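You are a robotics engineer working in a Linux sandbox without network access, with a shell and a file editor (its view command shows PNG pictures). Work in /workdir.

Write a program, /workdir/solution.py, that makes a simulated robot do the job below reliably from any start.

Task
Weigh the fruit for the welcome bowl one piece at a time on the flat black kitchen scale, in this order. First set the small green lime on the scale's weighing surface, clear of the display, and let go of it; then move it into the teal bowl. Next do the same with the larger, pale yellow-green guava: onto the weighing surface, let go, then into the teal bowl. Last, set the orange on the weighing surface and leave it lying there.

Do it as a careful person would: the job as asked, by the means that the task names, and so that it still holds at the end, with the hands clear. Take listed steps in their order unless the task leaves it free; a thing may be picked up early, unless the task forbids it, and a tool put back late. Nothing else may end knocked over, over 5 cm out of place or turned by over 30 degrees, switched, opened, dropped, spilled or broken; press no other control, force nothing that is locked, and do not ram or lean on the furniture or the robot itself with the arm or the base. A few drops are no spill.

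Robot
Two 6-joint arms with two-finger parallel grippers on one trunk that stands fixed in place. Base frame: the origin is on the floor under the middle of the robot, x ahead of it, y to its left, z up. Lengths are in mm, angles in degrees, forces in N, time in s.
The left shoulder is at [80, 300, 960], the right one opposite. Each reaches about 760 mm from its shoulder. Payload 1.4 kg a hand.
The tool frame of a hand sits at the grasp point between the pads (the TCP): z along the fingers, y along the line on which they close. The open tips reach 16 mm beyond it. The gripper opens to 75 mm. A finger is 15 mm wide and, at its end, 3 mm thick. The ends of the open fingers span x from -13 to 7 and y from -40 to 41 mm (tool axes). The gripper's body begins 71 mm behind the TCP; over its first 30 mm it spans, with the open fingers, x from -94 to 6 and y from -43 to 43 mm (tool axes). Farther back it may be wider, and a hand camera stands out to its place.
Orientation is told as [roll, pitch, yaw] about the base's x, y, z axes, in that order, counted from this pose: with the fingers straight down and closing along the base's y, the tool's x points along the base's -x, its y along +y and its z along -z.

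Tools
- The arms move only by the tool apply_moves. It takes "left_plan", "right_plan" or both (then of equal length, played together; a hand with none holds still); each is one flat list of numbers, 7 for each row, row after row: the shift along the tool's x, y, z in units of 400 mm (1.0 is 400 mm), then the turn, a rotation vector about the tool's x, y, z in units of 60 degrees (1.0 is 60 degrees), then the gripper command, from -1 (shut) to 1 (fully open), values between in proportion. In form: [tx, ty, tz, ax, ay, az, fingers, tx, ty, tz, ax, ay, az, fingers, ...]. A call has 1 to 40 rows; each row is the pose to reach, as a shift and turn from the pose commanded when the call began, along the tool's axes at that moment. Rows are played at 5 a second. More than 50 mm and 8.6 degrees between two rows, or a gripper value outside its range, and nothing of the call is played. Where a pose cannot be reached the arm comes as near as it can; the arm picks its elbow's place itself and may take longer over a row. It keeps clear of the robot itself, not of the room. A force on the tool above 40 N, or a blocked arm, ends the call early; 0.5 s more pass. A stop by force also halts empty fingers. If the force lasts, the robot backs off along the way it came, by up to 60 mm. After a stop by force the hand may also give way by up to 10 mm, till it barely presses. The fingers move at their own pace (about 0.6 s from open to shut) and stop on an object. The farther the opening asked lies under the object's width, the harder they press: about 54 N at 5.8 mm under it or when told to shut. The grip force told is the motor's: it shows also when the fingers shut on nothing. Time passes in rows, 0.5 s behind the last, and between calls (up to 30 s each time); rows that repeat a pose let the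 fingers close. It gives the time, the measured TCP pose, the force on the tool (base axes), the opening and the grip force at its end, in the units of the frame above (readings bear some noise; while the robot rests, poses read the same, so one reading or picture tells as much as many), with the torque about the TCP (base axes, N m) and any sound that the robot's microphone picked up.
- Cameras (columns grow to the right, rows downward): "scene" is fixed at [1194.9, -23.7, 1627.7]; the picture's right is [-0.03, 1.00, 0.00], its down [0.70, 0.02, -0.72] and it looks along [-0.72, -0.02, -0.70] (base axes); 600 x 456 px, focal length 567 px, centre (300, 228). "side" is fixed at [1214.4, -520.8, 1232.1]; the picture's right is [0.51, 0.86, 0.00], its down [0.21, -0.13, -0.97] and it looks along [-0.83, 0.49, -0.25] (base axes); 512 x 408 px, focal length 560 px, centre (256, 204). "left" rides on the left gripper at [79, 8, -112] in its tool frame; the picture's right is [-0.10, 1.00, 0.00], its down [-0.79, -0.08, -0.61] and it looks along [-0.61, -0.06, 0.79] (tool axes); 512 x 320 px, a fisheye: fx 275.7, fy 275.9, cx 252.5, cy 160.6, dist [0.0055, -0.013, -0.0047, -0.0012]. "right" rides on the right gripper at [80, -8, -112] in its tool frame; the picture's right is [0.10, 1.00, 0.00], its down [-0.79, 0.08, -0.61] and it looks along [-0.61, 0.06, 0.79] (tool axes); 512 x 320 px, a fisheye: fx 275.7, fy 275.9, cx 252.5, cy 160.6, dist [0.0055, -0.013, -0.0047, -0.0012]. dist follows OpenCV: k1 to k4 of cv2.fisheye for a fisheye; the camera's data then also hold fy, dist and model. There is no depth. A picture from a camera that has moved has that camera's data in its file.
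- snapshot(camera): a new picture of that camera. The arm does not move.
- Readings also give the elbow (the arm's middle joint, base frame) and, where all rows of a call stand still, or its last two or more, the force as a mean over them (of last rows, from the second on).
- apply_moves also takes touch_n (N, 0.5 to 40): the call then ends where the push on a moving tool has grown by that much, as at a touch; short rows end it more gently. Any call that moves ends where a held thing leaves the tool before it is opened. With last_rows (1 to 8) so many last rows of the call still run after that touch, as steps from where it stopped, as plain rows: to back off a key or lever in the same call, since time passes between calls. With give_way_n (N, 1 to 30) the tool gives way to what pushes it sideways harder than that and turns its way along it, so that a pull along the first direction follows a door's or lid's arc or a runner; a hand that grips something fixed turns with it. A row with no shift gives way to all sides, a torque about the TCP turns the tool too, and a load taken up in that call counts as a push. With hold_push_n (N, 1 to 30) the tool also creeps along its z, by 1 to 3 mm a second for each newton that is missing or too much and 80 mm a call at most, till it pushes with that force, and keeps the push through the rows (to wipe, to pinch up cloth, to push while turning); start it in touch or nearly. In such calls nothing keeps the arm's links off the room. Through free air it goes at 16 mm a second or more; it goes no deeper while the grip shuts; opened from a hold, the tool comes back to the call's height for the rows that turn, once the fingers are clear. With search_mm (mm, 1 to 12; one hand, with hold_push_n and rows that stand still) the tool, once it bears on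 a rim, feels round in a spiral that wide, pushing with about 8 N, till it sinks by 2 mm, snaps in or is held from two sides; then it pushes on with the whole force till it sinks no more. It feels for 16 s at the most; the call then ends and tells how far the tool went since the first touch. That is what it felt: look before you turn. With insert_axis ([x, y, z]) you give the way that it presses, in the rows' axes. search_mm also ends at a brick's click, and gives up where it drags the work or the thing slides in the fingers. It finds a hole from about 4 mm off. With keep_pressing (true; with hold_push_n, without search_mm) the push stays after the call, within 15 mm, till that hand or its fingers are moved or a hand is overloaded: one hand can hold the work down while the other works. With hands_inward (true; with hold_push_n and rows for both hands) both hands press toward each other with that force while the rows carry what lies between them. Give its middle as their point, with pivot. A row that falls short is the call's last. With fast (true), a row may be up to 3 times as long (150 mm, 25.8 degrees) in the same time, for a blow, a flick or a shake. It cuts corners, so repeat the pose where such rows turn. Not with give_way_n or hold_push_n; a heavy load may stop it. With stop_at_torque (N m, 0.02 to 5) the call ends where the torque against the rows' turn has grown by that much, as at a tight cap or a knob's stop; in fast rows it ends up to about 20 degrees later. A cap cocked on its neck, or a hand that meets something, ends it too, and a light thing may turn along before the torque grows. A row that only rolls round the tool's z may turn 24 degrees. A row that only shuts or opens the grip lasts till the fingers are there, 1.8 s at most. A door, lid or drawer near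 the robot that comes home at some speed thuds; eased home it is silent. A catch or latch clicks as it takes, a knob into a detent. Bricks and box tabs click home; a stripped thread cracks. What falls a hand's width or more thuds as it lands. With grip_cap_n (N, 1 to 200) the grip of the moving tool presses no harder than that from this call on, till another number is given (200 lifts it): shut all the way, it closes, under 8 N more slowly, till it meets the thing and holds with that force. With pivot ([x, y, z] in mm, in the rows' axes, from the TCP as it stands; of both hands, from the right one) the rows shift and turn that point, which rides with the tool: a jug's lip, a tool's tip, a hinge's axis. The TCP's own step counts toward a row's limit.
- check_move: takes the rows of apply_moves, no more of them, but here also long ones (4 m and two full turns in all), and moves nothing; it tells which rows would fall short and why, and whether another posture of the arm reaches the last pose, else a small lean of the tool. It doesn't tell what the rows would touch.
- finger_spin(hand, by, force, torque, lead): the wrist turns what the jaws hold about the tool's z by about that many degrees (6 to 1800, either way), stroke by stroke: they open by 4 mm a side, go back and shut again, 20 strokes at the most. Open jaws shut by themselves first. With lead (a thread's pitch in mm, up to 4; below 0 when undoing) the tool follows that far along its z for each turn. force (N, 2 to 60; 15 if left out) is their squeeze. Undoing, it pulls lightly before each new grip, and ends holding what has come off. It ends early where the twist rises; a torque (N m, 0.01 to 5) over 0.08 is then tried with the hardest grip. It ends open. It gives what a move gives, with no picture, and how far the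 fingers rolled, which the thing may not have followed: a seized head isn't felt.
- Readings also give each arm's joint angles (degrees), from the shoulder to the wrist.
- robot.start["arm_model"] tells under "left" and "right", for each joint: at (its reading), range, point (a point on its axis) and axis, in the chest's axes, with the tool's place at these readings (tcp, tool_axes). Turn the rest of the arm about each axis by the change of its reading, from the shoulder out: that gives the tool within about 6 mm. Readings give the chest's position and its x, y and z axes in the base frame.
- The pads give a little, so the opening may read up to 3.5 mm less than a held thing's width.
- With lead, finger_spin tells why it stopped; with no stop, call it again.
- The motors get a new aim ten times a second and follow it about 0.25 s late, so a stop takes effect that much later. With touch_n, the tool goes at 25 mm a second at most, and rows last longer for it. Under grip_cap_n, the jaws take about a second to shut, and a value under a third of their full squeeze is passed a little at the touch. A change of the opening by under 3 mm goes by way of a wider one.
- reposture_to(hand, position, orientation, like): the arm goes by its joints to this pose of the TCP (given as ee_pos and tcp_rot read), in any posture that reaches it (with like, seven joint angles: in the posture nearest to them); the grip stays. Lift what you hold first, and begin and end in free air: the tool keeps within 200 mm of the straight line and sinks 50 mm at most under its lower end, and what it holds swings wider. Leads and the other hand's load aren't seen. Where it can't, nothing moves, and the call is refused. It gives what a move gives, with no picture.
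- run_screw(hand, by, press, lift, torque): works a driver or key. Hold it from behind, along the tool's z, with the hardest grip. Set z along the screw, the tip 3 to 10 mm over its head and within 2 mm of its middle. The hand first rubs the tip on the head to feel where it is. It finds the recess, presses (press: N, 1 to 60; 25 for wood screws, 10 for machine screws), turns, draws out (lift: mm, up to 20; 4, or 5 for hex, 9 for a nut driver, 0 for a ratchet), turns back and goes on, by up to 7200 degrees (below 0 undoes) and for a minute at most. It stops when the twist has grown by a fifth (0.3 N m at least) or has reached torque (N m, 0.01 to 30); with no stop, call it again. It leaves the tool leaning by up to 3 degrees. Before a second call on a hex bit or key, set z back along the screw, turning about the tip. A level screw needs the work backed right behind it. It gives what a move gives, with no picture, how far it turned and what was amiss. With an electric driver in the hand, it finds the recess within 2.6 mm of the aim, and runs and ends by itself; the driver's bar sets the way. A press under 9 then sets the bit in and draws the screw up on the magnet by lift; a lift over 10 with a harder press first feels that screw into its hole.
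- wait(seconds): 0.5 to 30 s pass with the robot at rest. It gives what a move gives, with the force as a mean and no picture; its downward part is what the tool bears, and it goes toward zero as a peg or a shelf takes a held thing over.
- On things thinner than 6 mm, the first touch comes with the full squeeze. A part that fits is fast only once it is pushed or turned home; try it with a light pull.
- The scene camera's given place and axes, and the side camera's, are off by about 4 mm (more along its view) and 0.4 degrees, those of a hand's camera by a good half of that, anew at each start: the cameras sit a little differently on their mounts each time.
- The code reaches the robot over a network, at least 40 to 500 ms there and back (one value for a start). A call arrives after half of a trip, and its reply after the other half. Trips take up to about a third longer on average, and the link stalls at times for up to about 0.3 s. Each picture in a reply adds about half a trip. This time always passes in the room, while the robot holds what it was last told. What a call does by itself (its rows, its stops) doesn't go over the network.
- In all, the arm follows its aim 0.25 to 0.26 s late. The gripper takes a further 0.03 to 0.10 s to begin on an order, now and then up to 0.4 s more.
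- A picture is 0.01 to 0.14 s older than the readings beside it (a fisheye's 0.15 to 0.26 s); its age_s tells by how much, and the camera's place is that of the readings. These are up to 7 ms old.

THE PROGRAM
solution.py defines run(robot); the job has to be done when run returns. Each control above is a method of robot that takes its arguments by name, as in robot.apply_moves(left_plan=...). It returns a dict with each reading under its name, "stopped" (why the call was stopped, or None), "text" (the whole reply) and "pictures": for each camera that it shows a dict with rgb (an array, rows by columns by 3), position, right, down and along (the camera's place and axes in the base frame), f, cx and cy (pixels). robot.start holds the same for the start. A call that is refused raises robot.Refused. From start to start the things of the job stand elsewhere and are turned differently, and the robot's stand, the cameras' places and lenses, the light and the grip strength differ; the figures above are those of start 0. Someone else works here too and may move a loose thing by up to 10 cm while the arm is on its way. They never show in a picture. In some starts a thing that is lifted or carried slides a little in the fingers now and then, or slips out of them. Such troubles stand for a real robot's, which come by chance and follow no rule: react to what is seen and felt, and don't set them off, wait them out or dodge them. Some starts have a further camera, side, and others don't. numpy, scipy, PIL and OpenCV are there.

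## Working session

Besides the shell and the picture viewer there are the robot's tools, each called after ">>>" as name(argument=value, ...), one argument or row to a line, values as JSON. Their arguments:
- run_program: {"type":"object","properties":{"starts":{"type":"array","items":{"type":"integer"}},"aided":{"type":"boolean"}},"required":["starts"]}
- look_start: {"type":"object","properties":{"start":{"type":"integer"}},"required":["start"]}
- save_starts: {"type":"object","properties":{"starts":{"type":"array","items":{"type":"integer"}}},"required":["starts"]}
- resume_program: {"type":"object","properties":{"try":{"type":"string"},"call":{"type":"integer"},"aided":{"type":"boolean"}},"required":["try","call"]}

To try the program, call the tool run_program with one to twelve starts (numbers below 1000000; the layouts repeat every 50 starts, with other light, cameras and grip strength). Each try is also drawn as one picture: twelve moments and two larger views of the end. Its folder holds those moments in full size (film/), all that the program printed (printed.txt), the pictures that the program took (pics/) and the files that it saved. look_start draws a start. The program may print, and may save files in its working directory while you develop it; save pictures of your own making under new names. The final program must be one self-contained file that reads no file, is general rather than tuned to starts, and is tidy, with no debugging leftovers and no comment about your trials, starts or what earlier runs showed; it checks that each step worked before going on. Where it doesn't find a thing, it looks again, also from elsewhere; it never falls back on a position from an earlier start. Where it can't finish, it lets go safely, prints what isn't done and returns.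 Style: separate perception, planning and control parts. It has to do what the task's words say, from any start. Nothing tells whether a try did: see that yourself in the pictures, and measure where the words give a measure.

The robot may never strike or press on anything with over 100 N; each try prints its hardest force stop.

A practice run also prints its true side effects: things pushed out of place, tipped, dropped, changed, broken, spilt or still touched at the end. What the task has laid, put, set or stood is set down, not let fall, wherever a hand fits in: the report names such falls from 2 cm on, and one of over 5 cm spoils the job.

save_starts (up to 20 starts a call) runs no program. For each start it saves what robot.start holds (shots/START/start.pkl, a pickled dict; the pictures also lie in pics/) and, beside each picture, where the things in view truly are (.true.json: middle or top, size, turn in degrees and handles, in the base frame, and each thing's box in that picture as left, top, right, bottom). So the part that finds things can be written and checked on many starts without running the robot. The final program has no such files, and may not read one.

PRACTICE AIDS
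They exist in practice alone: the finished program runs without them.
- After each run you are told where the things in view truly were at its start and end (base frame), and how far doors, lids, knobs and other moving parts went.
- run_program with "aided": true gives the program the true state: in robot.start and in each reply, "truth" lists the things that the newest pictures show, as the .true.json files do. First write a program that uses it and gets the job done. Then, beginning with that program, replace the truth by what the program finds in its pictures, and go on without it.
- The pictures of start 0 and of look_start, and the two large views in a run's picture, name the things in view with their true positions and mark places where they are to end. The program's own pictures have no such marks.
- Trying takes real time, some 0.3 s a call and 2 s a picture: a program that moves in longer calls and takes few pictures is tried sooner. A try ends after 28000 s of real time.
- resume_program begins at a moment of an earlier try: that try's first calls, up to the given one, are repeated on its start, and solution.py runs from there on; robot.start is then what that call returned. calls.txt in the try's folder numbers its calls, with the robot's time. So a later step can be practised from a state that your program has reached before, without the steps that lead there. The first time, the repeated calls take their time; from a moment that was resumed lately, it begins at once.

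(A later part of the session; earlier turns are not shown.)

```bash
cd /workdir && cat parts/p3_belief.py
```

```text
# ======================================================================================
# Perception: what is known of the things, the cameras and the arms
# ======================================================================================

THINGS = ("scale", "bowl", "bottle", *FRUITS)


class Belief:
    """A Kalman filter over the places of the things and the errors of cameras and joints."""

    JOINT_ERROR = np.array([1.2, 3.0, 4.5, 4.0, 3.0, 3.0]) * DEG
    JOINT_FLEX = np.array([0.7, 0.7, 0.7]) * DEG
    JOINT_PLAY = np.array([0.2, 0.3, 0.4, 0.4, 0.3, 0.3]) * DEG
    SIZE_DOUBT = 0.9         # of a round fruit's radius as a picture shows it
    MOVED_AT_MOST = 170.0    # a known thing isn't sought farther than this from its place
    SURPRISE = 16.0          # chi squared from which a thing counts as moved
    SOLID_SUPPORT = 0.45     # the share of its outline that must show for that
    GRAZING = 27 * DEG       # seen from lower than this, only a fruit can be told to have moved

    def __init__(self, start):
        self.arms = {side: Kinematics(start, side) for side in SIDES}
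        spreads = {name: [4.0] * 3 + [0.4 * DEG] * 3 for name in ("scene", "side")}
        spreads.update({name: [300.0, 300.0, 0.3, 1.0] for name in THINGS})
        self.mounts, self.joints, self.openings = {}, {}, {}
        for side in SIDES:
            spreads[side] = np.r_[self.JOINT_ERROR, self.JOINT_FLEX, self.JOINT_PLAY]
            spreads[side + " mount"] = [2.5] * 3 + [0.25 * DEG] * 3
            tcp, axes = read_pose(start, side)
            view = View(side, start["pictures"][side])
            self.mounts[side] = (view.position - tcp) @ axes, axes.T @ view.axes
            self.joints[side] = self.arms[side].read(start)
            self.openings[side] = start[side + "_grip_width"]
        ends = np.cumsum([len(s) for s in spreads.values()])
        self.slots = {name: np.arange(end - len(s), end) for (name, s), end in zip(spreads.items(), ends)}
        self.mean = np.zeros(ends[-1])
        self.cov = np.diag(np.concatenate(list(spreads.values())) ** 2)
        self.known = set()
        self.gains = {}
        self.finger_sightings = dict.fromkeys(SIDES, 0)
        for side in SIDES:
            self.expect_true_fingertips(side)

    # ---- the arms

    def expect_true_fingertips(self, side):
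        """The joints' errors largely cancel at the fingertips in everyday postures."""
        slots = self.slots[side][:6]
        for posture in ([0, 10, 110, 60, 0, 0], [0, 30, 75, 50, 0, 0]):
            q = np.array(posture) * DEG
            slopes = np.zeros((3, len(self.mean)))
            slopes[:, slots] = self.arms[side].jacobian(q, self.arms[side].pose(q)[0])[:3] / 9.0
            self.mean, self.cov, _ = self.condition(self.mean, self.cov, slopes, np.zeros(3))

    def joint_error(self, side, q, mean=None):
        """What the true joint angles have beyond the motors' readings q."""
        values = (self.mean if mean is None else mean)[self.slots[side]]
        slopes = np.sin(np.cumsum(q[..., 1:4], -1) - [0, self.arms[side].straight, 0])
        loads = slopes @ np.array([[0.55, 0, 0], [0.35, 0.75, 0], [0.1, 0.25, 1.0]])
        error = values[:6] + values[9:] + np.zeros_like(q)
        error[..., 1:4] += values[6:9] * (loads - 0.5)
        return error

    def true_joints(self, side, q=None):
        q = self.joints[side] if q is None else q
        return q + self.joint_error(side, q)

    def motor_joints(self, side, q):
        return q - self.joint_error(side, q - self.joint_error(side, q))

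    def tool_pose(self, side):
        return self.arms[side].pose(self.true_joints(side))

    def note_reading(self, reply):
        for side in SIDES:
            q = self.arms[side].read(reply)
            kept = np.exp(-np.abs(q - self.joints[side]).max() / (10 * DEG))
            play = self.slots[side][9:]
            self.mean[play] *= kept
            self.cov[play, :] *= kept
            self.cov[:, play] *= kept
            self.cov[play, play] += (1 - kept ** 2) * self.JOINT_PLAY ** 2
            self.joints[side], self.openings[side] = q, reply[side + "_grip_width"]

    def seen_tool(self, view, mean):
        """The true pose of the hand that took a picture."""
        side, arm = view.name, self.arms[view.name]
        axes = view.given[1] @ self.mounts[side][1].T
        tcp = view.given[0] - axes @ self.mounts[side][0]
        q = self.joints[side]
        (read, true), (read_axes, true_axes) = arm.pose(np.stack([q, q + self.joint_error(side, q, mean)]))
        correction = true_axes @ read_axes.T
        return true + correction @ (tcp - read), correction @ axes

    def frames(self, view, mean):
        """Origin and axes of the camera and of everything that it may show."""
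        frames = {name: (mean[self.slots[name][:3]], turn(2, mean[self.slots[name][3]])) for name in THINGS}
        if view.name in SIDES:
            tcp, axes = frames["fingers"] = self.seen_tool(view, mean)
            error, (place, mount) = mean[self.slots[view.name + " mount"]], self.mounts[view.name]
            frames["camera"] = tcp + axes @ (place + error[:3]), axes @ spin(error[3:]) @ mount
        else:
            error = mean[self.slots[view.name]]
            frames["camera"] = view.given[0] + error[:3], spin(error[3:]) @ view.given[1]
        return frames

    # ---- the things

    def place(self, name):
        return self.mean[self.slots[name][:3]].copy()

    def heading(self, name):
        return self.mean[self.slots[name][3]]

    def on_scale(self, point):
        """A point's x and y in the scale's frame."""
        return ((point - self.place("scale")) @ turn(2, self.heading("scale")))[..., :2]

    def carrier(self, point):
        """What a fruit at this point lies on."""
        if "bowl" in self.known and np.linalg.norm((point - self.place("bowl"))[:2]) < BOWL_INSIDE:
            return "bowl"
        if "scale" in self.known and (np.abs(self.on_scale(point)) < SCALE_HALF).all():
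            return "scale"
        return "counter"

    def rest_height(self, name, point):
        """Height of a thing's origin when it rests at this point, and how well that is known."""
        if name not in FRUITS:
            return COUNTER_Z, 0.3
        fruit, carrier = FRUITS[name], self.carrier(point)
        if carrier == "bowl":
            return COUNTER_Z + height_in_bowl(name, np.linalg.norm((point - self.place("bowl"))[:2])), 4.0
        return COUNTER_Z + fruit.height + (SCALE_HEIGHT if carrier == "scale" else 0), fruit.roundness + 0.2

    def reset(self, mean, cov, name, origin, heading, spread):
        """Begin anew with a thing, at rest near this place."""
        slots = self.slots[name]
        height, height_spread = self.rest_height(name, origin)
        mean[slots] = [origin[0], origin[1], height, heading]
        cov[slots, :] = cov[:, slots] = 0
        cov[slots, slots] = np.array([spread, spread, height_spread, 0.3]) ** 2

    def expect(self, name, origin, spread):
        self.reset(self.mean, self.cov, name, origin, self.heading(name), spread)
        self.known.add(name)

    def loosen(self, name, spread):
        slots = self.slots[name][:2]
        self.cov[slots, slots] += spread ** 2

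    # ---- learning from a picture

    @staticmethod
    def condition(mean, cov, slopes, misses):
        """The Kalman update for misses of unit noise, and how surprising they were."""
        spread = slopes @ cov @ slopes.T + np.eye(len(misses))
        gain = np.linalg.solve(spread, slopes @ cov).T
        cov = cov - gain @ slopes @ cov
        return mean - gain @ misses, (cov + cov.T) / 2, misses @ np.linalg.solve(spread, misses)

    def misses(self, view, sightings, mean):
        frames = self.frames(view, mean)
        position, camera = frames["camera"]
        out = []
        for s in sightings:
            origin, axes = frames[s.kind]
            rays = unit(origin + s.points @ axes.T - position) @ camera
            independent = min(1.0, (20 if s.kind == "scale" else 10) * np.sqrt(s.support) / len(rays))
            weights = np.sqrt(independent) / s.sigma
            miss = (rays * s.normals).sum(1) * weights
            if s.kind in FRUITS:
                size_doubt = max(self.SIZE_DOUBT, FRUITS[s.kind].roundness)
                by_size = weights * size_doubt / np.linalg.norm(s.origin - view.position)
                miss -= unit(by_size) * (unit(by_size) @ miss) * (1 - 1 / np.sqrt(1 + by_size @ by_size))
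            out.append(miss)
        return np.concatenate(out)

    def trial(self, view, sightings, shifted):
        """The filter after these sightings if the shifted things have moved, and its surprise."""
        prior, cov = self.mean.copy(), self.cov.copy()
        for s in sightings:
            if s.kind in shifted:
                self.reset(prior, cov, s.kind, s.origin, np.arctan2(s.axes[1, 0], s.axes[0, 0]), 150.0)
        blocks = [view.name, view.name + " mount"] + [s.kind for s in sightings]
        slots = np.concatenate([self.slots[name] for name in blocks if name in self.slots])
        mean = prior
        for _ in range(2):
            misses = self.misses(view, sightings, mean)
            slopes = np.zeros((len(misses), len(mean)))
            for k in slots:
                nudged = mean.copy()
                nudged[k] += 1e-5
                slopes[:, k] = (self.misses(view, sightings, nudged) - misses) / 1e-5
            mean, new_cov, surprise = self.condition(prior, cov, slopes, misses + slopes @ (prior - mean))
        return mean, new_cov, surprise

    def open_view(self, name, picture):
        view = View(name, picture)
        view.position, view.axes = self.frames(view, self.mean)["camera"]
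        if name in SIDES:
            tcp, axes = self.seen_tool(view, self.mean)
            for shape in hand_silhouettes(self.openings[name]):
                pixels = view.project(tcp + along_polygon(shape, 200) @ axes.T)
                cv2.fillPoly(view.hidden, [pixels.round().astype(np.int32)], 1)
            view.hidden = cv2.dilate(view.hidden, np.ones((7, 7), np.uint8))
        for side in SIDES:
            if side != name:
                view.hide(*self.arms[side].balls(self.true_joints(side), self.openings[side])[:2], slack=8)
        self.gains[name] = view.balance(self.gains.get(name, np.ones(3)))
        return view

    def guesses(self, view, name):
        """Rough poses at which a picture may show a thing, with how far to search in pixels."""
        if name in ("scale", "bowl"):
            return [(place, turn(2, heading), 10) for place, heading in search_flat(view, name)]
        radius, lift = (FRUITS[name].radius, 0) if name in FRUITS else (CAP_RADIUS, CAP_HEIGHT)
        guesses = []
        for ray, size in colour_blobs(view, name):
            by_size = radius / np.sin(size)
            height = COUNTER_Z + (radius + 8 if name in FRUITS else lift)
            by_height = (height - view.position[2]) / ray[2] if ray[2] < -0.2 else np.inf
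            distances = [by_height] if 0.8 < by_size / by_height < 2.0 else []
            if abs(view.position[2] + by_size * ray[2] - height) < 25 and view.name in SIDES:
                distances.append(by_size)
            for distance in distances:
                centre = view.position + distance * ray
                if WORK_X[0] < centre[0] < WORK_X[1] and WORK_Y[0] < centre[1] < WORK_Y[1]:
                    reach = int(np.clip(0.5 * radius / distance * view.f, 4, 16))
                    guesses.append((centre - lift * UP, np.eye(3), reach))
        return guesses[:8]

    @staticmethod
    def convincing(view, s):
        """How sure a sighting is, from its outline and from the colour inside it."""
        if s.kind == "bottle":
            shoulder = view.project(ball_outline(s.origin + UP * 68, view.position, 9.0, 16))
            white = (view.sample(view.sat, shoulder) < 0.36) & (view.sample(view.val, shoulder) > 0.5)
            return s.support * s.agreement * (white.mean() > 0.4)
        if s.kind not in FRUITS:
            return s.support * s.agreement
        fruit = FRUITS[s.kind]
        middle = s.origin + UP * fruit.radius * 0.2
        points = np.vstack([ball_outline(middle, view.position, fruit.radius * k, 16) for k in (0.25, 0.5, 0.7)])
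        pixels = view.project(points)
        pixels = pixels[view.shows(pixels) & ~view.screened(points, s.kind)]
        if len(pixels) < 10:
            return 0.0
        hue, sat = np.median(view.sample(view.hue, pixels)), np.percentile(view.sample(view.sat, pixels), 70)
        return s.support * s.agreement * (fruit.hues[0] < hue < fruit.hues[1] and sat > fruit.saturation)

    def sight(self, view, name, expected):
        """The best sighting of a thing in a picture, or None. It is sought first at the expected pose."""
        slack = 8.0 if view.name in SIDES else 3.0
        found = []
        if expected is not None:
            s = fit_outline(view, name, *expected, 8, slack)
            if s is not None and self.convincing(view, s) > 0.16:
                found.append((self.convincing(view, s) + 0.25, s))
        lookalikes = name == "bottle" and name in self.known and view.name in SIDES
        if not lookalikes and (not found or found[0][1].agreement < 0.75):
            needed = 0.3 if name in FRUITS or name not in self.known else 0.45
            for origin, axes, reach in self.guesses(view, name):
                s = fit_outline(view, name, origin, axes, reach, slack)
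                if s is not None and self.convincing(view, s) > needed:
                    if name not in self.known or np.linalg.norm(s.origin - self.place(name)) < self.MOVED_AT_MOST:
                        found.append((self.convincing(view, s), s))
        for _, s in sorted(found, key=lambda pair: -pair[0]):
            if self.trial(view, [s], {name})[2] < 30:
                return s
        return None

    def is_solid(self, view, s):
        from_above = unit(view.position - s.origin)[2] > np.sin(self.GRAZING)
        return s.support >= self.SOLID_SUPPORT and (from_above or s.kind in FRUITS)

    def explain(self, view, sightings):
        """The filter after these sightings and those that it took in. As few things as will do are taken
        to have moved, and only on good evidence."""
        seen = {s.kind for s in sightings} & set(THINGS)
        shifted = seen - self.known
        best = self.trial(view, sightings, shifted)
        floor = self.trial(view, sightings, seen)[2]
        while best[2] > floor + self.SURPRISE:
            options = {name: self.trial(view, sightings, shifted | {name}) for name in seen - shifted}
            name = min(options, key=lambda name: options[name][2])
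            if options[name][2] > best[2] - self.SURPRISE:
                break
            if not any(s.kind == name and self.is_solid(view, s) for s in sightings):
                rest = [s for s in sightings if s.kind != name]
                return self.explain(view, rest) if rest else (self.mean, self.cov, [])
            best = options[name]
            shifted.add(name)
        return best[0], best[1], sightings

    def learn(self, view, names):
        """Take in a picture. Gives the sightings by name."""
        fingers = []
        if view.name in SIDES and self.openings[view.name] > 74 and self.finger_sightings[view.name] < 3:
            s = fit_outline(view, "fingers", *self.seen_tool(view, self.mean), 10, 60.0)
            if s is not None and s.support > 0.6:
                self.finger_sightings[view.name] += 1
                fingers.append(s)
        mean, cov, seen = self.mean, self.cov, {}
        for _ in range(2):
            frames, placed = self.frames(view, mean), (self.known | set(seen)) & set(names)
            view.screens = {name: frames[name][0] for name in placed - {"scale"}}
            sightings = [self.sight(view, name, frames[name] if name in placed else None) for name in names]
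            sightings = [s for s in sightings if s is not None] + fingers
            if not sightings:
                return {}
            mean, cov, sightings = self.explain(view, sightings)
            seen = {s.kind: s for s in sightings if s.kind in THINGS}
            before = view.position, view.axes
            view.position, view.axes = self.frames(view, mean)["camera"]
            if np.linalg.norm(view.position - before[0]) < 4 and np.abs(view.axes - before[1]).max() < 0.7 * DEG:
                break
        riders = {name: self.carrier(self.place(name)) for name in self.known & set(FRUITS) & set(names) - set(seen)}
        before, self.mean, self.cov = self.mean, mean, cov
        for name, carrier in riders.items():
            if carrier in seen:
                shift = self.place(carrier) - before[self.slots[carrier][:3]]
                if np.linalg.norm(shift) > 15:
                    self.expect(name, before[self.slots[name][:3]] + shift, 15.0)
        self.known |= set(seen)
        return seen


def hand_silhouettes(opening):
    """Polygons in the tool frame that cover the hand in its own camera's picture."""
    finger = np.array([[7, 0, 16], [7, 3, 16], [7, 6.5, -13], [10, 20, -53], [13, 21, -68], [-80, 21, -68],
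                       [-80, 0, -68], [-44, 0, -31], [-29, 0, -9], [-7, 0, 17]], float) + [0, opening / 2, 0]
    body = np.array([[14, 62, -68], [14, -62, -68], [-10, -62, -125], [-10, 62, -125]], float)
    inner = finger[[0, 9, 8, 7, 6, 4]]
    face = np.vstack([finger[:5], [[14, opening / 2, -68]]])
    return [part * [1, sign, 1] for part in (inner, face) for sign in (1, -1)] + [body]
```

```bash
cd /workdir && cat parts/p4_plan.py
```

```text
# ======================================================================================
# Planning
# ======================================================================================

class Room:
    """The counter and the known things on it as obstacles."""

    DOUBT = {"bottle": 8.0, "bowl": 0.0}
    FLANKS = (590.0, 415.0)    # the counter beyond this x and this far out to the sides isn't surveyed
    PARKED = (420.0, 90.0)     # a parked arm takes the room up to this x, and this far inward from its shoulder

    def __init__(self, belief, without=()):
        self.belief = belief
        self.places = {name: belief.place(name) for name in belief.known - set(without)}
        self.flank = max([self.FLANKS[1]] + [abs(belief.place(name)[1]) + 75 for name in without])

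    def to_surfaces(self, points):
        over = points[..., 2] - COUNTER_Z
        distance = np.maximum(COUNTER_FRONT - points[..., 0], over)
        if "scale" in self.places:
            outside = np.concatenate([np.abs(self.belief.on_scale(points)) - SCALE_HALF,
                                      over[..., None] - SCALE_HEIGHT], -1)
            to_scale = np.linalg.norm(np.maximum(outside, 0), axis=-1) + np.minimum(outside.max(-1), 0)
            distance = np.minimum(distance, to_scale)
        return distance

    def to_things(self, points):
        distance = np.maximum(self.FLANKS[0] - points[..., 0], self.flank - np.abs(points[..., 1])) + 10
        for name, place in self.places.items():
            if name != "scale":
                distance = np.minimum(distance, distance_to(name, points - place) - self.DOUBT.get(name, 2.0))
        return distance

    def to_all(self, points):
        return np.minimum(self.to_surfaces(points), self.to_things(points))

    def arm_gap(self, side, q, opening):
        """How clear an arm is of everything, the other arm included. The fingers may come closer than the rest."""
        centres, radii, is_finger = self.belief.arms[side].balls(q, opening)
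        other = self.belief.arms[SIDES[1 - SIDES.index(side)]].base[1]
        inward = abs(other) - np.sign(other) * centres[..., 1]
        parked = np.maximum(centres[..., 0] - self.PARKED[0], inward - self.PARKED[1]) - radii
        surfaces = (self.to_surfaces(centres) - radii) * np.where(is_finger, 3, 1)
        things = (self.to_things(centres) - radii) * np.where(is_finger, 2, 1)
        return np.minimum(np.minimum(surfaces, things), parked).min(-1)


@dataclass
class Hold:
    """A fruit in a hand."""
    name: str
    offset: np.ndarray = None     # its middle in the tool frame
    upright: np.ndarray = None    # the direction that was up when it lay, in the tool frame


@dataclass
class Stance:
    """How a hand stands at a fruit. While a search runs, the arrays hold many stances."""
    side: str
    centre: np.ndarray       # of the fruit
    axes: np.ndarray
    offset: np.ndarray       # the fruit's middle in the tool frame
    way: np.ndarray          # from where the hand comes
    opening: float
    numbers: np.ndarray      # what the search varied
    cost: float = 0.0

    def pose(self, back):
        return self.centre - act(self.axes, self.offset) + back * self.way, self.axes


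def cheapest(cost, low, high, near=None):
    """The cheapest point in a box, by differential evolution. With near, it keeps close to that point."""
    random, count, span = np.random.default_rng(0), 60, np.maximum(high - low, 1e-9)
    if near is None:
        points, anchor, pull = random.uniform(low, high, (8 * count, len(low))), low, 0.0
    else:
        anchor, pull = np.clip(near, low, high), 150.0
        points = np.clip(anchor + np.linspace(0, 0.08, count)[:, None] * span * random.normal(size=(count, len(low))),
                         low, high)

    def rating(points):
        return cost(points) + pull * (((points - anchor) / span) ** 2).sum(1)

    ratings = rating(points)
    order = np.argsort(ratings)[:count]
    points, ratings = points[order], ratings[order]
    for _ in range(110):
        if np.median(ratings) - ratings.min() < 0.3:
            break
        leaders = points[random.choice(np.argsort(ratings)[:count // 5], count)]
        steps = leaders - points + random.permutation(points) - random.permutation(points)
        steps *= random.uniform(0.3, 0.9, (count, 1)) * (random.random(steps.shape) < 0.85)
        children = np.clip(points + steps, low, high)
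        tried = rating(children)
        better = tried < ratings
        points[better], ratings[better] = children[better], tried[better]
    best = points[ratings.argmin()]
    return best, cost(best[None])[0]


class Planner:
    """Finds stances and routes for the arms, in true joint angles."""

    LEAST_BEND = 11 * DEG    # a straighter elbow doesn't hold its place
    LEAST_GAP = 4.0
    ROUTE_GAP = 30.0
    STRAINED = 45.0          # the cost from which a better stance is worth some work
    BARRED = 1000.0          # the cost from which a stance can't be used
    PICK_STAND_OFF = 100.0
    PUT_STAND_OFF = 55.0
    ROLL_STAND_OFF = 35.0
    HIGHEST_RELEASE = 36.0   # over the bowl's wall; that high only over another fruit, or where no hand fits in
    EASY_REACH = 695.0       # from the arm's base
    FARTHEST_PICK = 745.0
    PAD_MIDDLE = np.array([-3.0, 0.0, 0.0])
    PAD_RANGE = np.array([[-5.0, 0.0, 0.0], [1.5, 0.0, 9.0]])
    TURN_RANGE = np.array([[0, -40, -100], [80, 40, 100]]) * DEG    # tilt, yaw and roll
    RISE = np.array([0, -1, 0, 1, 0, 0])    # the joints' motion that lifts the hand without turning it

    def __init__(self, belief):
        self.belief = belief
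        self.distrust = dict.fromkeys(SIDES, 0.0)    # a cost for an arm that has already tried the present step

    def joints(self, side, tcp, axes):
        """Joint vectors for poses, and the elbow's bend, which is below zero where the arm can't take them."""
        arm = self.belief.arms[side]
        q = arm.solve(tcp, axes)
        motor = self.belief.motor_joints(side, q)
        bend = np.minimum(q[..., 2], motor[..., 2]) - arm.straight
        bend = bend - np.linalg.norm(arm.pose(q)[0] - tcp, axis=-1) * DEG / 2
        return q, np.minimum(bend, 10 * (np.minimum(motor - arm.low, arm.high - motor).min(-1) - 2 * DEG))

    def strain(self, stance, room, distance, carried=None):
        """The cost of coming close to things and of stretching the arm on the way into stances."""
        back = np.array([0, 0.15, 0.35, 0.6, 1.0])[:, None] * distance
        tcp, axes = stance.pose(back[..., None])
        q, bend = self.joints(stance.side, tcp, axes)
        gap, bend = room.arm_gap(stance.side, q, stance.opening).min(0), bend.min(0)
        cost = 30 * (np.maximum(22 - gap, 0) / 18) ** 2 + 20 * (np.maximum(28 - bend / DEG, 0) / 17) ** 2
        breach = np.maximum(self.LEAST_GAP - gap, 0) + np.maximum(self.LEAST_BEND - bend, 0) / DEG
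        if carried:
            fruit_gap = room.to_all(tcp + act(axes, stance.offset)) - FRUITS[carried].height
            cramped = np.maximum(np.minimum(0.25 * back, 8) - fruit_gap, 0).max(0)
            cost, breach = cost + 2 * cramped ** 2, breach + np.maximum(cramped - 7, 0)
        return cost + self.BARRED * ((breach > 0) + breach)

    def search(self, side, ranges, opening, cost, like, locate=np.copy):
        """The cheapest stance, or None. The ranges give the lowest and the highest of the fruit's spot, its offset,
        the hand's turns and the steepness of its way; locate makes the fruit's middle from the spot."""
        def build(numbers):
            centre, offset, (tilt, yaw, roll, steep) = locate(numbers[..., :3]), numbers[..., 3:6], numbers.T[6:]
            axes = hand_axes(self.belief.arms[side].azimuth(centre) + yaw, tilt, roll)
            way = unit(steep[..., None] * UP - (1 - steep[..., None]) * axes[..., 2])
            return Stance(side, centre, axes, offset.copy(), way, opening, numbers)

        numbers, least = cheapest(lambda numbers: cost(build(numbers)), *np.column_stack(ranges), like and like.numbers)
        if least < self.BARRED:
            return replace(build(numbers), cost=least)
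        return like and self.search(side, ranges, opening, cost, None, locate)

    def awkwardness(self, stance, hold):
        """The cost of a hand that is turned askew, or that holds a fruit otherwise than wished."""
        tilt, yaw, roll = stance.numbers.T[6:9] / DEG
        cost = ((tilt - 25) / 25) ** 2 + 3 * (yaw / 30) ** 2 + 4 * (roll / 90) ** 2 + 30 * stance.axes[:, 2, 1] ** 2
        cost += (stance.offset - (self.PAD_MIDDLE if hold.offset is None else hold.offset)) ** 2 @ [0.6, 0, 0.2]
        return cost if hold.upright is None else cost + 25 * (1 - stance.axes[:, 2] @ hold.upright)

    def pick(self, side, hold, like=None):
        """A stance to take a fruit where it lies, so that it is then held about as wished."""
        room, place = Room(self.belief, [hold.name]), self.belief.place(hold.name)

        def cost(stance):
            askew = 3 * stance.numbers[:, 9]
            return self.strain(stance, room, self.PICK_STAND_OFF) + self.awkwardness(stance, hold) + askew

        opening = min(2 * FRUITS[hold.name].radius + 22, FULL_OPENING)
        return self.search(side, ([place, place], self.PAD_RANGE, self.TURN_RANGE, [0, 0.3]), opening, cost, like)

    def nearer_arm(self, name):
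        return min(self.belief.arms.values(), key=lambda arm: arm.radius(self.belief.place(name)))

    def loose_fruit(self, besides):
        names = self.belief.known & set(FRUITS) - {besides}
        return [name for name in names if self.belief.carrier(self.belief.place(name)) == "counter"]

    def to_lane(self, name, points):
        """Distance, seen from above, from the line along which an arm reaches for a fruit."""
        lane = np.linspace(self.belief.place(name), self.nearer_arm(name).base, 100)[:50]
        return np.linalg.norm((points[..., None, :] - lane)[..., :2], axis=-1).min(-1)

    def blocker(self, name, stance):
        """Another fruit that cramps a stance at this one or, with no stance, lies on the way to it; or None."""
        for other in self.loose_fruit(name):
            place = self.belief.place(other)
            if stance is None:
                gap = self.to_lane(name, place) - 90
            else:
                arm = self.belief.arms[stance.side]
                centres, radii, _ = arm.balls(arm.solve(*stance.pose(0)), stance.opening)
                gap = (distance_to(other, centres - place) - radii).min()
            if gap < 18:
                return other
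        return None

    # Each landing gives the range of spots for a fruit, its middle for each spot, and the cost of such stances.

    def landing_on_scale(self, side, name):
        """Spots are shifts from the middle of the weighing surface."""
        middle = self.belief.place("scale") + turn(2, self.belief.heading("scale"))[:, :2] @ PAN_CENTRE
        middle[2] = self.belief.rest_height(name, middle)[0]
        return ([[-25, -25, 0], [25, 25, 0]], lambda spots: middle + spots,
                lambda stance: 0.03 * (stance.numbers[:, :2] ** 2).sum(1))

    def landing_in_bowl(self, side, name):
        """Spots are a distance from the bowl's axis, a direction and a gap over the bowl's wall."""
        middle = self.belief.place("bowl")
        toward_arm = self.belief.arms[side].azimuth(middle) + np.pi

        def locate(spots):
            across, direction, gap = spots.T
            return middle + np.stack([across * np.cos(toward_arm + direction), across * np.sin(toward_arm + direction),
                                      height_in_bowl(name, across) + gap], -1)

        def descent(stance):
            rolled = stance.centre[:, 2] - middle[2] - height_in_bowl(name, 0.0)
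            fallen = Room(self.belief, [name]).to_all(stance.centre) - FRUITS[name].radius
            return 0.025 * rolled ** 2 + 0.25 * np.maximum(fallen, 0) ** 2 + 0.05 * stance.numbers[:, 2] ** 2

        return [[0, -np.pi, 0], [BOWL_INSIDE - 3, np.pi, self.HIGHEST_RELEASE]], locate, descent

    def landing_on_counter(self, side, name):
        """Spots are shifts from a place before the arm; they are to be clear of other things and of their lanes."""
        fruit, room = FRUITS[name], Room(self.belief, [name])
        middle = np.array([COUNTER_FRONT + 110, self.belief.arms[side].base[1], COUNTER_Z + fruit.height])

        def crowding(stance):
            beside_scale = np.maximum(np.abs(self.belief.on_scale(stance.centre)) - SCALE_HALF, 0)
            gaps = [np.linalg.norm(beside_scale, axis=1), room.to_things(stance.centre)]
            gaps += [self.to_lane(other, stance.centre) - 60 for other in self.loose_fruit(name)]
            short = np.maximum(fruit.radius + 50 - np.min(gaps, 0), 0)
            return 0.05 * short ** 2 + 0.0002 * (stance.numbers[:, :2] ** 2).sum(1)

        return [[-40, -190, 0], [60, 190, 0]], lambda spots: middle + spots, crowding

    def put(self, side, hold, target, like=None):
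        """A stance to set a fruit down on the scale, in the bowl or out of the way on the counter."""
        landings = {"scale": self.landing_on_scale, "bowl": self.landing_in_bowl, "counter": self.landing_on_counter}
        room, (spots, locate, landing_cost) = Room(self.belief, [hold.name]), landings[target](side, hold.name)

        def cost(stance):
            strain = self.strain(stance, room, self.PUT_STAND_OFF, hold.name)
            return strain + self.awkwardness(stance, hold) + landing_cost(stance) - 2 * stance.numbers[:, 9]

        opening = min(2 * FRUITS[hold.name].radius + (4 if target == "bowl" else 12), FULL_OPENING)
        offsets = self.PAD_RANGE if hold.offset is None else [hold.offset] * 2
        return self.search(side, (spots, offsets, self.TURN_RANGE, [0.1, 0.8]), opening, cost, like, locate)

    def touches_down(self, name, stance):
        return Room(self.belief, [name]).to_all(stance.centre) < FRUITS[name].radius + 3

    def move(self, name, target):
        """The stance to take a fruit with the arm and grip that can best bring it to the target, or None."""
        best, best_cost = None, np.inf
        for side in [self.nearer_arm(name).side] if target == "counter" else SIDES:
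            if self.belief.arms[side].radius(self.belief.place(name)) < self.FARTHEST_PICK:
                put = self.put(side, Hold(name), target)
                wish = put and Hold(name, put.offset, put.axes[2] if target != "bowl" else None)
                pick = put and self.pick(side, wish)
                if pick and pick.cost + put.cost + self.distrust[side] < best_cost:
                    best, best_cost = pick, pick.cost + put.cost + self.distrust[side]
        return best

    @staticmethod
    def stroke(axes, offset):
        """How far a finger can be drawn back over a fruit, which rolls half as far, and still lie on it."""
        return -2 * np.maximum(FINGERTIP - 6 - offset[..., 2:], 3) * unit(axes[..., 2] * [1, 1, 0])

    def roll(self, name, like=None):
        """A stance with the back of a shut finger on top of a far fruit, to roll it closer, or None."""
        room, place, arm = Room(self.belief, [name]), self.belief.place(name), self.nearer_arm(name)
        if arm.radius(place) < self.EASY_REACH:
            return None

        def cost(stance):
            tilt, yaw = stance.numbers.T[6:8] / DEG
            drawn = replace(stance, centre=stance.centre + self.stroke(stance.axes, stance.offset) - 4 * UP)
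            strain = np.maximum(*(self.strain(end, room, self.ROLL_STAND_OFF) for end in (stance, drawn)))
            return strain + 3 * (stance.offset[:, 2] + 10) + yaw ** 2 / 8 + (tilt - 80) ** 2 / 10

        stances = []
        for sign in (1, -1) if like is None else [np.sign(like.numbers[8])]:
            offsets = [[-3, -sign * (FRUITS[name].radius + 4), z] for z in (-10, FINGERTIP - 3)]
            turns = np.array([[65, -12, 90 * sign], [88, 12, 90 * sign]]) * DEG
            stances.append(self.search(arm.side, ([place, place], offsets, turns, [1, 1]), 0.0, cost, like))
        return min(filter(None, stances), key=lambda stance: stance.cost, default=None)

    def viewpoint(self, side, inward, radius, tilt):
        """Joints that hold the hand's camera over the counter; inward is the swing toward the middle."""
        arm = self.belief.arms[side]
        heading = inward * DEG * (1 if side == "right" else -1)
        tcp = arm.base + radius * turn(2, heading)[:, 0]
        tcp[2] = COUNTER_Z + 165
        return arm.solve(tcp, hand_axes(heading, tilt * DEG, 0.0))

    def lift(self, side, height):
        """A joint path that lifts the hand from where it is."""
        q, arm = self.belief.true_joints(side), self.belief.arms[side]
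        return np.linspace(q, q + self.RISE * height / arm.radius(arm.chain(q)[0][2]), 3)

    def route(self, side, goal, hold):
        """A joint path from the present pose that arches as little as keeps it clear."""
        arm, start = self.belief.arms[side], self.belief.true_joints(side)
        room = Room(self.belief, [hold.name] if hold else [])
        progress = np.linspace(0, 1, 31)
        lifts = np.arange(0, 41, 2.0)
        paths = start + np.outer(ease(progress), goal - start)
        paths = paths + lifts[:, None, None] * DEG * np.outer(np.sin(np.pi * progress), self.RISE)
        motor = np.clip(self.belief.motor_joints(side, paths), arm.low + 2 * DEG, arm.high - 2 * DEG)
        paths = self.belief.true_joints(side, motor)
        gaps = room.arm_gap(side, paths, self.belief.openings[side])
        tcp, axes = arm.pose(paths)
        if hold:
            gaps = np.minimum(gaps, room.to_all(tcp + act(axes, hold.offset)) - FRUITS[hold.name].radius)
        from_ends = [gaps[0, k] + 0.3 * np.linalg.norm((tcp - tcp[0, k])[..., :2], axis=-1) for k in (0, -1)]
        shortfall = np.maximum(np.minimum(self.ROUTE_GAP, np.minimum(*from_ends)) - gaps, 0).max(1)
        return paths[np.argmin(shortfall + 0.6 * lifts)]

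    def reachable(self, side, pose):
        q, bend = self.joints(side, *pose)
        if bend < -2 * DEG:
            raise Setback("a pose is out of reach")
        shortage = max(self.LEAST_BEND - 2 * DEG - bend, 0)
        return q + shortage * np.array([0, -0.5, 1, -0.5, 0, 0]) * (q[2] < 45 * DEG)

    def line(self, side, pose):
        """A joint path that takes the TCP straight to a pose nearby."""
        arm = self.belief.arms[side]
        points, axes = arm.pose(np.linspace(self.belief.true_joints(side), self.reachable(side, pose), 9))
        return arm.solve(np.linspace(points[0], points[-1], 9), axes)
```

```bash
cd /workdir && cat parts/p5_control.py
```

```text
# ======================================================================================
# Control: one arm
# ======================================================================================

class Hand:
    """Plays joint paths on one soft arm and works its gripper."""

    FRICTION = np.array([0.15, 0.8, 0.6, 0.5, 0.25, 0.2]) * DEG    # by how much a moving joint trails its aim
    HOME = np.array([0, 5, 96, 79, 0, 0]) * DEG
    LARGEST_LAG = 5 * DEG    # in free air; a joint that trails more isn't aimed where it is thought to be
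    TOUCH = 2.5              # N with which the fingers feel for a fruit

    def __init__(self, robot, belief, side):
        self.robot, self.belief, self.side = robot, belief, side
        self.arm = belief.arms[side]
        self.aim = belief.joints[side].copy()
        self.aim_is_exact = False
        self.friction, self.sag = self.FRICTION.copy(), np.zeros(6)
        self.sag_doubt = 1.0 * DEG
        self.fingers = 1.0
        self.squeeze = min(fruit.squeeze for fruit in FRUITS.values())
        self.grip_force = 0.0
        self.hold = None

    @property
    def width(self):
        return self.belief.openings[self.side]

    @property
    def is_home(self):
        return np.abs(self.belief.joints[self.side] - self.HOME).max() < 3 * DEG

    def play(self, aims):
        """Send motor joint vectors as rows."""
        for first in range(0, len(aims), 40):
            (origin, frame), (tcp, axes) = self.arm.pose(self.aim), self.arm.pose(aims[first:first + 40])
            turns = Rotation.from_matrix(frame.T @ axes).as_rotvec(degrees=True)
            rows = np.c_[(tcp - origin) @ frame / 400, turns / 60, np.full(len(tcp), self.fingers)]
            reply = self.robot.apply_moves(**{self.side + "_plan": rows.ravel().tolist()}, grip_cap_n=self.squeeze)
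            self.belief.note_reading(reply)
            self.grip_force = reply[self.side + "_gripper_force"]
            self.aim_is_exact &= "out of reach" not in reply["text"]
            if reply["stopped"]:
                self.aim, self.aim_is_exact = self.belief.joints[self.side].copy(), False
                raise Setback(reply["stopped"])
            self.aim = aims[first:first + 40][-1]

    def follow(self, path, step=16.0, pressing=False):
        """Move along true joint vectors, by step mm a row at most, leading each joint by what it will trail."""
        tcp, axes = self.arm.pose(path)
        lengths = np.maximum(np.linalg.norm(np.diff(tcp, axis=0), axis=1), 260 * angle_between(axes[1:], axes[:-1]))
        run = np.r_[0, np.cumsum(lengths + 1e-6)]
        count = int(1.5 * run[-1] / step) + 2
        stops = ease(np.arange(1, count + 1) / count) * run[-1]
        goals = self.belief.motor_joints(self.side, np.stack([np.interp(stops, run, q) for q in path.T], -1))
        at, aims = self.belief.joints[self.side], [self.aim]
        first_lag, settled, against = at - self.aim, np.zeros(6), np.zeros(6)
        for goal in goals:
            share = 1 - np.exp(-np.abs(goal - at) / (0.6 * self.friction))
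            settled, against = settled + share * (1 - settled), against + share * (np.sign(at - goal) - against)
            at, lag = goal, (1 - settled) * first_lag + settled * self.sag + against * self.friction
            aim = np.clip(goal - lag, self.arm.low + DEG, self.arm.high - DEG)
            aim[2] = max(aim[2], self.arm.straight + 6 * DEG)
            aims.append(aim)
        self.play(self.within_row_limits(np.array(aims + aims[-1:])))
        self.sag_doubt = np.hypot(self.sag_doubt, min(run[-1] / 200, 1.0) * 0.6 * DEG)
        trail = self.belief.joints[self.side] - self.aim
        self.aim_is_exact &= pressing or np.abs(trail).max() < self.LARGEST_LAG
        if self.aim_is_exact and not pressing:
            self.learn_lag(trail - lag, settled, against)

    def learn_lag(self, error, settled, against):
        """Share out what the joints trailed otherwise than foreseen between their sag and their friction."""
        error = np.clip(error, -2 * DEG, 2 * DEG)
        by_sag, by_friction = self.sag_doubt ** 2 * settled, (0.25 * self.FRICTION) ** 2 * against
        spread = by_sag * settled + by_friction * against + (0.2 * self.FRICTION) ** 2
        self.sag = np.clip(self.sag + by_sag / spread * error, -3 * DEG, 3 * DEG)
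        self.friction = np.clip(self.friction + by_friction / spread * error, 0.3 * self.FRICTION, 2.5 * self.FRICTION)
        self.sag_doubt = 0.12 * DEG

    def within_row_limits(self, aims):
        """The aims after the first, with more between those that lie too far apart."""
        tcp, axes = self.arm.pose(aims)
        shifts, turns = np.linalg.norm(np.diff(tcp, axis=0), axis=1), angle_between(axes[1:], axes[:-1])
        sizes = np.maximum(shifts / 45, turns / (8 * DEG))
        return np.vstack([np.linspace(a, b, int(size) + 2)[1:] for a, b, size in zip(aims, aims[1:], sizes)])

    def set_opening(self, width):
        """The fingers go to this opening with the next move."""
        self.fingers = float(np.clip(2 * width / FULL_OPENING - 1, -1, 1))

    def move_fingers(self, width):
        self.set_opening(width)
        self.play(np.tile(self.aim, (3, 1)))
        self.sag_doubt = DEG

    def open(self, width):
        self.move_fingers(width)
        self.hold = None

    def shut_on(self, name):
        """Feel for a fruit with the lightest squeeze, which closes slowly, then grip it. Tells whether it is held."""
        self.squeeze = self.TOUCH
        for _ in range(3):
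            self.move_fingers(0.0)
            if self.grip_force > self.TOUCH / 2:
                break
        self.squeeze = FRUITS[name].squeeze
        self.move_fingers(0.0)
        return self.holds(name)

    def holds(self, name):
        return -11 < self.width - 2 * FRUITS[name].radius < 8 and self.width < FULL_OPENING - 1.2

    def fix_aim(self):
        """Where the commanded pose is in doubt, command the present one anew. The hand has to be in free air."""
        if self.aim_is_exact:
            return
        q = np.clip(self.belief.joints[self.side], self.arm.low + DEG, self.arm.high - DEG)
        tcp, axes = self.arm.pose(q)
        angles = Rotation.from_matrix(axes @ FINGERS_DOWN.T).as_euler("xyz", degrees=True)
        with suppress(self.robot.Refused):
            reply = self.robot.reposture_to(hand=self.side, position=tcp.tolist(), orientation=angles.tolist(),
                                            like=self.arm.to_reading(q).tolist())
            self.belief.note_reading(reply)
            self.aim, self.aim_is_exact = q, not reply["stopped"]
            self.sag, self.sag_doubt = np.zeros(6), DEG


# ======================================================================================
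# Control: the job
# ======================================================================================

class Job:
    """The steps of the task, each done with checks and begun anew after a setback."""

    STEPS = (("lime", "scale"), ("lime", "bowl"), ("guava", "scale"), ("guava", "bowl"), ("orange", "scale"))
    ATTEMPTS = 8
    DISTRUST = 12.0          # the cost by which each attempt speaks for the other arm at the next one
    VIEWPOINTS = ((25, 380, 15), (35, 480, 33), (0, 380, 15), (50, 400, 20), (-20, 420, 22), (12, 540, 42),
                  (25, 270, 5))
    LAST_LOOK = 44.0         # how far before a fruit the hand is lined up by eye
    SET_DOWN_PRESS = 6.0     # mm by which the hand aims below the touch
    ROLL_PRESS = 8.0

    def __init__(self, robot):
        self.robot = robot
        self.belief = Belief(robot.start)
        self.planner = Planner(self.belief)
        self.hands = {side: Hand(robot, self.belief, side) for side in SIDES}
        self.fixed_cameras = [name for name in ("scene", "side") if name in robot.start["pictures"]]
        self.done, self.set_aside = set(), set()

    # ---- seeing

    def take_in(self, camera, picture):
        view = self.belief.open_view(camera, picture)
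        names = list(THINGS)
        for hand in self.hands.values():
            if hand.hold:
                names.remove(hand.hold.name)
                view.hide([self.held_place(hand)], [FRUITS[hand.hold.name].radius], slack=5)
        return set(self.belief.learn(view, names))

    def held_place(self, hand):
        tcp, axes = self.belief.tool_pose(hand.side)
        return tcp + axes @ hand.hold.offset

    def look(self, *cameras):
        """Take in new pictures. Gives the names of the things that they showed."""
        return set().union(*(self.take_in(camera, self.robot.snapshot(camera=camera)["pictures"][camera])
                             for camera in cameras))

    def survey(self, hand, viewpoint):
        self.travel(hand, self.planner.viewpoint(hand.side, *viewpoint))
        return self.look(hand.side)

    def find(self, *names):
        """Look for things with the fixed cameras, then with the hands from place after place."""
        missing = set(names) - self.look("scene")
        if missing:
            missing -= self.look(*self.fixed_cameras[1:])
        for viewpoint in self.VIEWPOINTS:
            for hand in sorted(self.hands.values(), key=lambda hand: hand.is_home):
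                if missing:
                    missing -= self.survey(hand, viewpoint)
            if missing and viewpoint == self.VIEWPOINTS[1]:
                self.belief.known -= missing
                missing -= self.look(*self.fixed_cameras)
        if missing:
            raise Unfinished("found no " + " and no ".join(sorted(missing)))

    def lies_on(self, name):
        place = self.belief.place(name)
        carrier = self.belief.carrier(place)
        on_pan = (np.abs(self.belief.on_scale(place) - PAN_CENTRE) < PAN_HALF - 0.6 * FRUITS[name].radius).all()
        return "scale's edge" if carrier == "scale" and not on_pan else carrier

    def resting_place(self, hand, name):
        """Watch a fruit till it lies still or in the bowl. Gives what it lies on."""
        before = None
        for _ in range(12):
            self.belief.note_reading(self.robot.wait(seconds=1.0))
            self.belief.loosen(name, 8.0)
            if self.lies_on(name) == "bowl" or name not in self.look(hand.side):
                self.find(name)
            place = self.belief.place(name)
            if self.lies_on(name) == "bowl" or before is not None and np.linalg.norm(place - before) < 2.5:
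                break
            before = place
        return self.lies_on(name)

    # ---- moving

    def travel(self, hand, goal):
        for other in self.hands.values():
            if other is not hand:
                self.park(other)
        hand.fix_aim()
        hand.follow(self.planner.route(hand.side, goal, hand.hold), 26.0 if hand.hold else 38.0)

    def park(self, hand):
        if not hand.is_home:
            hand.fix_aim()
            hand.follow(self.planner.route(hand.side, self.belief.true_joints(hand.side, hand.HOME), hand.hold), 38.0)

    def miss(self, hand, pose):
        """How far the hand is from a pose, along the tool's axes."""
        return (pose[0] - self.belief.tool_pose(hand.side)[0]) @ pose[1]

    def go(self, hand, pose, pressing=False):
        hand.follow(self.planner.line(hand.side, pose), pressing=pressing)

    def reach(self, hand, pose, tolerance, tries):
        """Go straight to a pose and correct what the soft arm leaves over."""
        for _ in range(tries):
            if (np.abs(self.miss(hand, pose)) < tolerance).all():
                return
            self.go(hand, pose)

    def approach(self, hand, stance, back, name, cameras, replan):
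        """Stand off from a stance and plan it anew by what is seen from there, till both agree."""
        for _ in range(4):
            self.travel(hand, self.planner.reachable(hand.side, stance.pose(back)))
            if name not in self.look(*cameras):
                self.find(name)
            stance = replan(stance)
            if stance is None:
                raise Setback(f"the hand can't get to the {name} as planned")
            tcp, axes = self.belief.tool_pose(hand.side)
            if np.linalg.norm(stance.pose(back)[0] - tcp) < 25 and angle_between(axes, stance.axes) < 12 * DEG:
                return stance
        raise Setback(f"the {name} doesn't stay in place")

    # ---- taking a fruit

    def follow_fruit(self, hand, name, stance):
        """Set the stance on the fruit as the hand's camera shows it."""
        if name not in self.look(hand.side):
            raise Setback(f"the {name} isn't before the hand")
        if np.linalg.norm(self.belief.place(name) - stance.centre) > 15:
            raise Setback(f"the {name} has moved")
        stance.centre = self.belief.place(name)

    def roll_closer(self, name, stance):
        """Lay the back of a finger on a fruit and draw it toward the robot as far as it stays on top."""
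        hand, back = self.hands[stance.side], self.planner.ROLL_STAND_OFF
        hand.set_opening(0.0)
        stance = self.approach(hand, stance, back, name, [hand.side], lambda like: self.planner.roll(name, like))
        self.reach(hand, stance.pose(14), [2.5, 5, 3], tries=3)
        self.follow_fruit(hand, name, stance)
        self.reach(hand, stance.pose(14), [2.5, 5, 3], tries=2)
        self.go(hand, stance.pose(-self.ROLL_PRESS), pressing=True)
        short = self.miss(hand, stance.pose(0))[2] * unit(stance.axes[:, 2] * [1, 1, 0])
        stroke = self.planner.stroke(stance.axes, stance.offset + short @ stance.axes)
        self.belief.expect(name, stance.centre + stroke / 2, 8.0)
        stance.centre = stance.centre - short + stroke
        self.go(hand, stance.pose(-self.ROLL_PRESS), pressing=True)
        self.go(hand, stance.pose(back))
        self.resting_place(hand, name)

    def plan_pick(self, name, target):
        """A stance to take a fruit. A far one is first rolled closer, and fruit in the way is set aside."""
        for _ in range(2 * self.ATTEMPTS):
            stance = self.planner.move(name, target)
            if stance and stance.cost < self.planner.STRAINED:
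                return stance
            rolling = self.planner.roll(name)
            blocker = self.planner.blocker(name, rolling or stance)
            if blocker and blocker not in self.set_aside:
                self.transfer(blocker, "counter")
                self.set_aside.add(blocker)
            elif rolling:
                self.roll_closer(name, rolling)
            elif stance:
                return stance
            else:
                break
        raise Unfinished(f"no arm can take the {name} to the {target}")

    def pick(self, name, target):
        stance = self.plan_pick(name, target)
        self.planner.distrust[stance.side] += self.DISTRUST
        hand, wish = self.hands[stance.side], Hold(name, stance.offset, stance.axes[2])
        stance = self.approach(hand, stance, self.planner.PICK_STAND_OFF, name, [hand.side],
                               lambda like: self.planner.pick(hand.side, wish, like))
        hand.set_opening(stance.opening)
        slack = np.clip((stance.opening - 2 * FRUITS[name].radius) / 4, 0.8, 2.5)
        for _ in range(4):
            self.reach(hand, stance.pose(self.LAST_LOOK), [4, slack, 8], tries=3)
            self.follow_fruit(hand, name, stance)
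            if (np.abs(self.miss(hand, stance.pose(self.LAST_LOOK))) < [6, 1.4 * slack, 12]).all():
                break
        self.reach(hand, stance.pose(0), [3.5, 6, 4.5], tries=2)
        if (np.abs(self.miss(hand, stance.pose(0))) > [8, 9, 10]).any():
            raise Setback(f"the fingers didn't get round the {name}")
        if not hand.shut_on(name):
            raise Setback(f"the fingers missed the {name}")
        tcp, axes = self.belief.tool_pose(hand.side)
        hand.hold = Hold(name, (stance.centre - tcp) @ axes * [1, 0, 1], axes[2])
        hand.follow(self.planner.lift(hand.side, 32))
        return hand

    # ---- setting it down

    def check_hold(self, hand):
        if not hand.holds(hand.hold.name):
            raise Setback(f"the {hand.hold.name} has slipped out")

    def put(self, hand, target):
        """Set the held fruit down at the target. Where this hand can't get there, it is set down for another go."""
        name, back = hand.hold.name, self.planner.PUT_STAND_OFF
        self.check_hold(hand)
        stance = self.planner.put(hand.side, hand.hold, target)
        if stance is None and target != "counter":
            return self.put(hand, "scale" if target == "bowl" else "counter")
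        if stance is None:
            raise Unfinished(f"there is no room to set the {name} down")
        stance = self.approach(hand, stance, back, "scale" if target == "counter" else target, ["scene", hand.side],
                               lambda like: self.planner.put(hand.side, hand.hold, target, like))
        self.reach(hand, stance.pose(16), 4, tries=2)
        self.check_hold(hand)
        if self.planner.touches_down(name, stance):
            height, stance.centre = stance.centre[2], stance.centre - self.SET_DOWN_PRESS * UP
            self.go(hand, stance.pose(0), pressing=True)
            if self.held_place(hand)[2] > height + 2:
                self.go(hand, stance.pose(0), pressing=True)
        else:
            self.reach(hand, stance.pose(0), 3.5, tries=2)
        if target == "bowl":
            self.belief.expect(name, self.belief.place("bowl"), 25.0)
        else:
            self.belief.expect(name, self.held_place(hand), 4.0)
        hand.open(stance.opening + 4)
        self.go(hand, stance.pose(back + 15))

    # ---- the steps

    def recover(self):
        """Free the hands after a setback. A fruit that one has lost is sought anew."""
        for hand in self.hands.values():
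            if hand.hold and not hand.holds(hand.hold.name):
                self.belief.known.discard(hand.hold.name)
                hand.hold = None
            if not hand.hold and 5 < hand.width < FULL_OPENING - 2 and not hand.is_home:
                hand.open(hand.width + 16)
            if self.belief.tool_pose(hand.side)[0][2] < COUNTER_Z + 100:
                hand.follow(self.planner.lift(hand.side, 55))
            hand.aim_is_exact = False

    def transfer(self, name, target):
        """Bring a fruit to the target and see it lie there, free of the hand."""
        trouble, self.planner.distrust = None, dict.fromkeys(SIDES, 0.0)
        for _ in range(self.ATTEMPTS):
            try:
                if trouble:
                    self.recover()
                    trouble = None
                hand = next((hand for hand in self.hands.values() if hand.hold), None)
                if hand is None:
                    self.find(name, "scale", "bowl")
                    if self.lies_on(name) == target == "bowl":
                        return
                    hand = self.pick(name, target)
                self.put(hand, target)
                if self.resting_place(hand, name) == target:
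                    return
            except (Setback, self.robot.Refused) as setback:
                trouble = setback
        raise Unfinished(f"the {name} didn't get to the {target}" + (f" ({trouble})" if trouble else ""))

    def get_ready(self):
        """Raise both hands and see the counter with every camera, which also tells their errors."""
        for camera in self.fixed_cameras:
            self.take_in(camera, self.robot.start["pictures"][camera])
        for hand in self.hands.values():
            self.park(hand)
        for hand in (self.hands["right"], self.hands["left"]):
            for viewpoint in self.VIEWPOINTS[:2]:
                self.survey(hand, viewpoint)

    def misplaced(self):
        """With the hands out of the way, the last steps whose fruit no longer lies where it was put."""
        for hand in self.hands.values():
            self.park(hand)
        self.belief.note_reading(self.robot.wait(seconds=2.0))
        if not {"orange", "scale", "bowl"} <= self.look(*self.fixed_cameras):
            self.find("orange", "scale", "bowl")
        return [(name, target) for name, target in dict(self.STEPS).items() if self.lies_on(name) != target]

    def carry_out(self):
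        self.get_ready()
        steps = self.STEPS
        for _ in range(3):
            for step in steps:
                self.transfer(*step)
                self.done.add(step)
            steps = self.misplaced()
            self.done -= set(steps)
            if not steps:
                return
        raise Unfinished("the fruit doesn't stay where it is put")

    def withdraw(self):
        """Set down what a hand still holds and take both hands away."""
        for _ in range(3):
            try:
                self.recover()
                for hand in self.hands.values():
                    if hand.hold:
                        self.put(hand, "counter")
                    self.park(hand)
                return
            except (Unfinished, Setback, self.robot.Refused) as trouble:
                print(f"While withdrawing: {trouble}.")


def run(robot):
    job = Job(robot)
    try:
        job.carry_out()
        for hand in job.hands.values():
            job.park(hand)
        print("Done: the lime and the guava are weighed and in the bowl, and the orange lies on the scale.")
    except (Unfinished, Setback, robot.Refused) as trouble:
        print(f"Stopped: {trouble}.")
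        job.withdraw()
        undone = [f"{name} to the {target}" for name, target in job.STEPS if (name, target) not in job.done]
        print("Not done:", ", ".join(undone) or "the last check")
```

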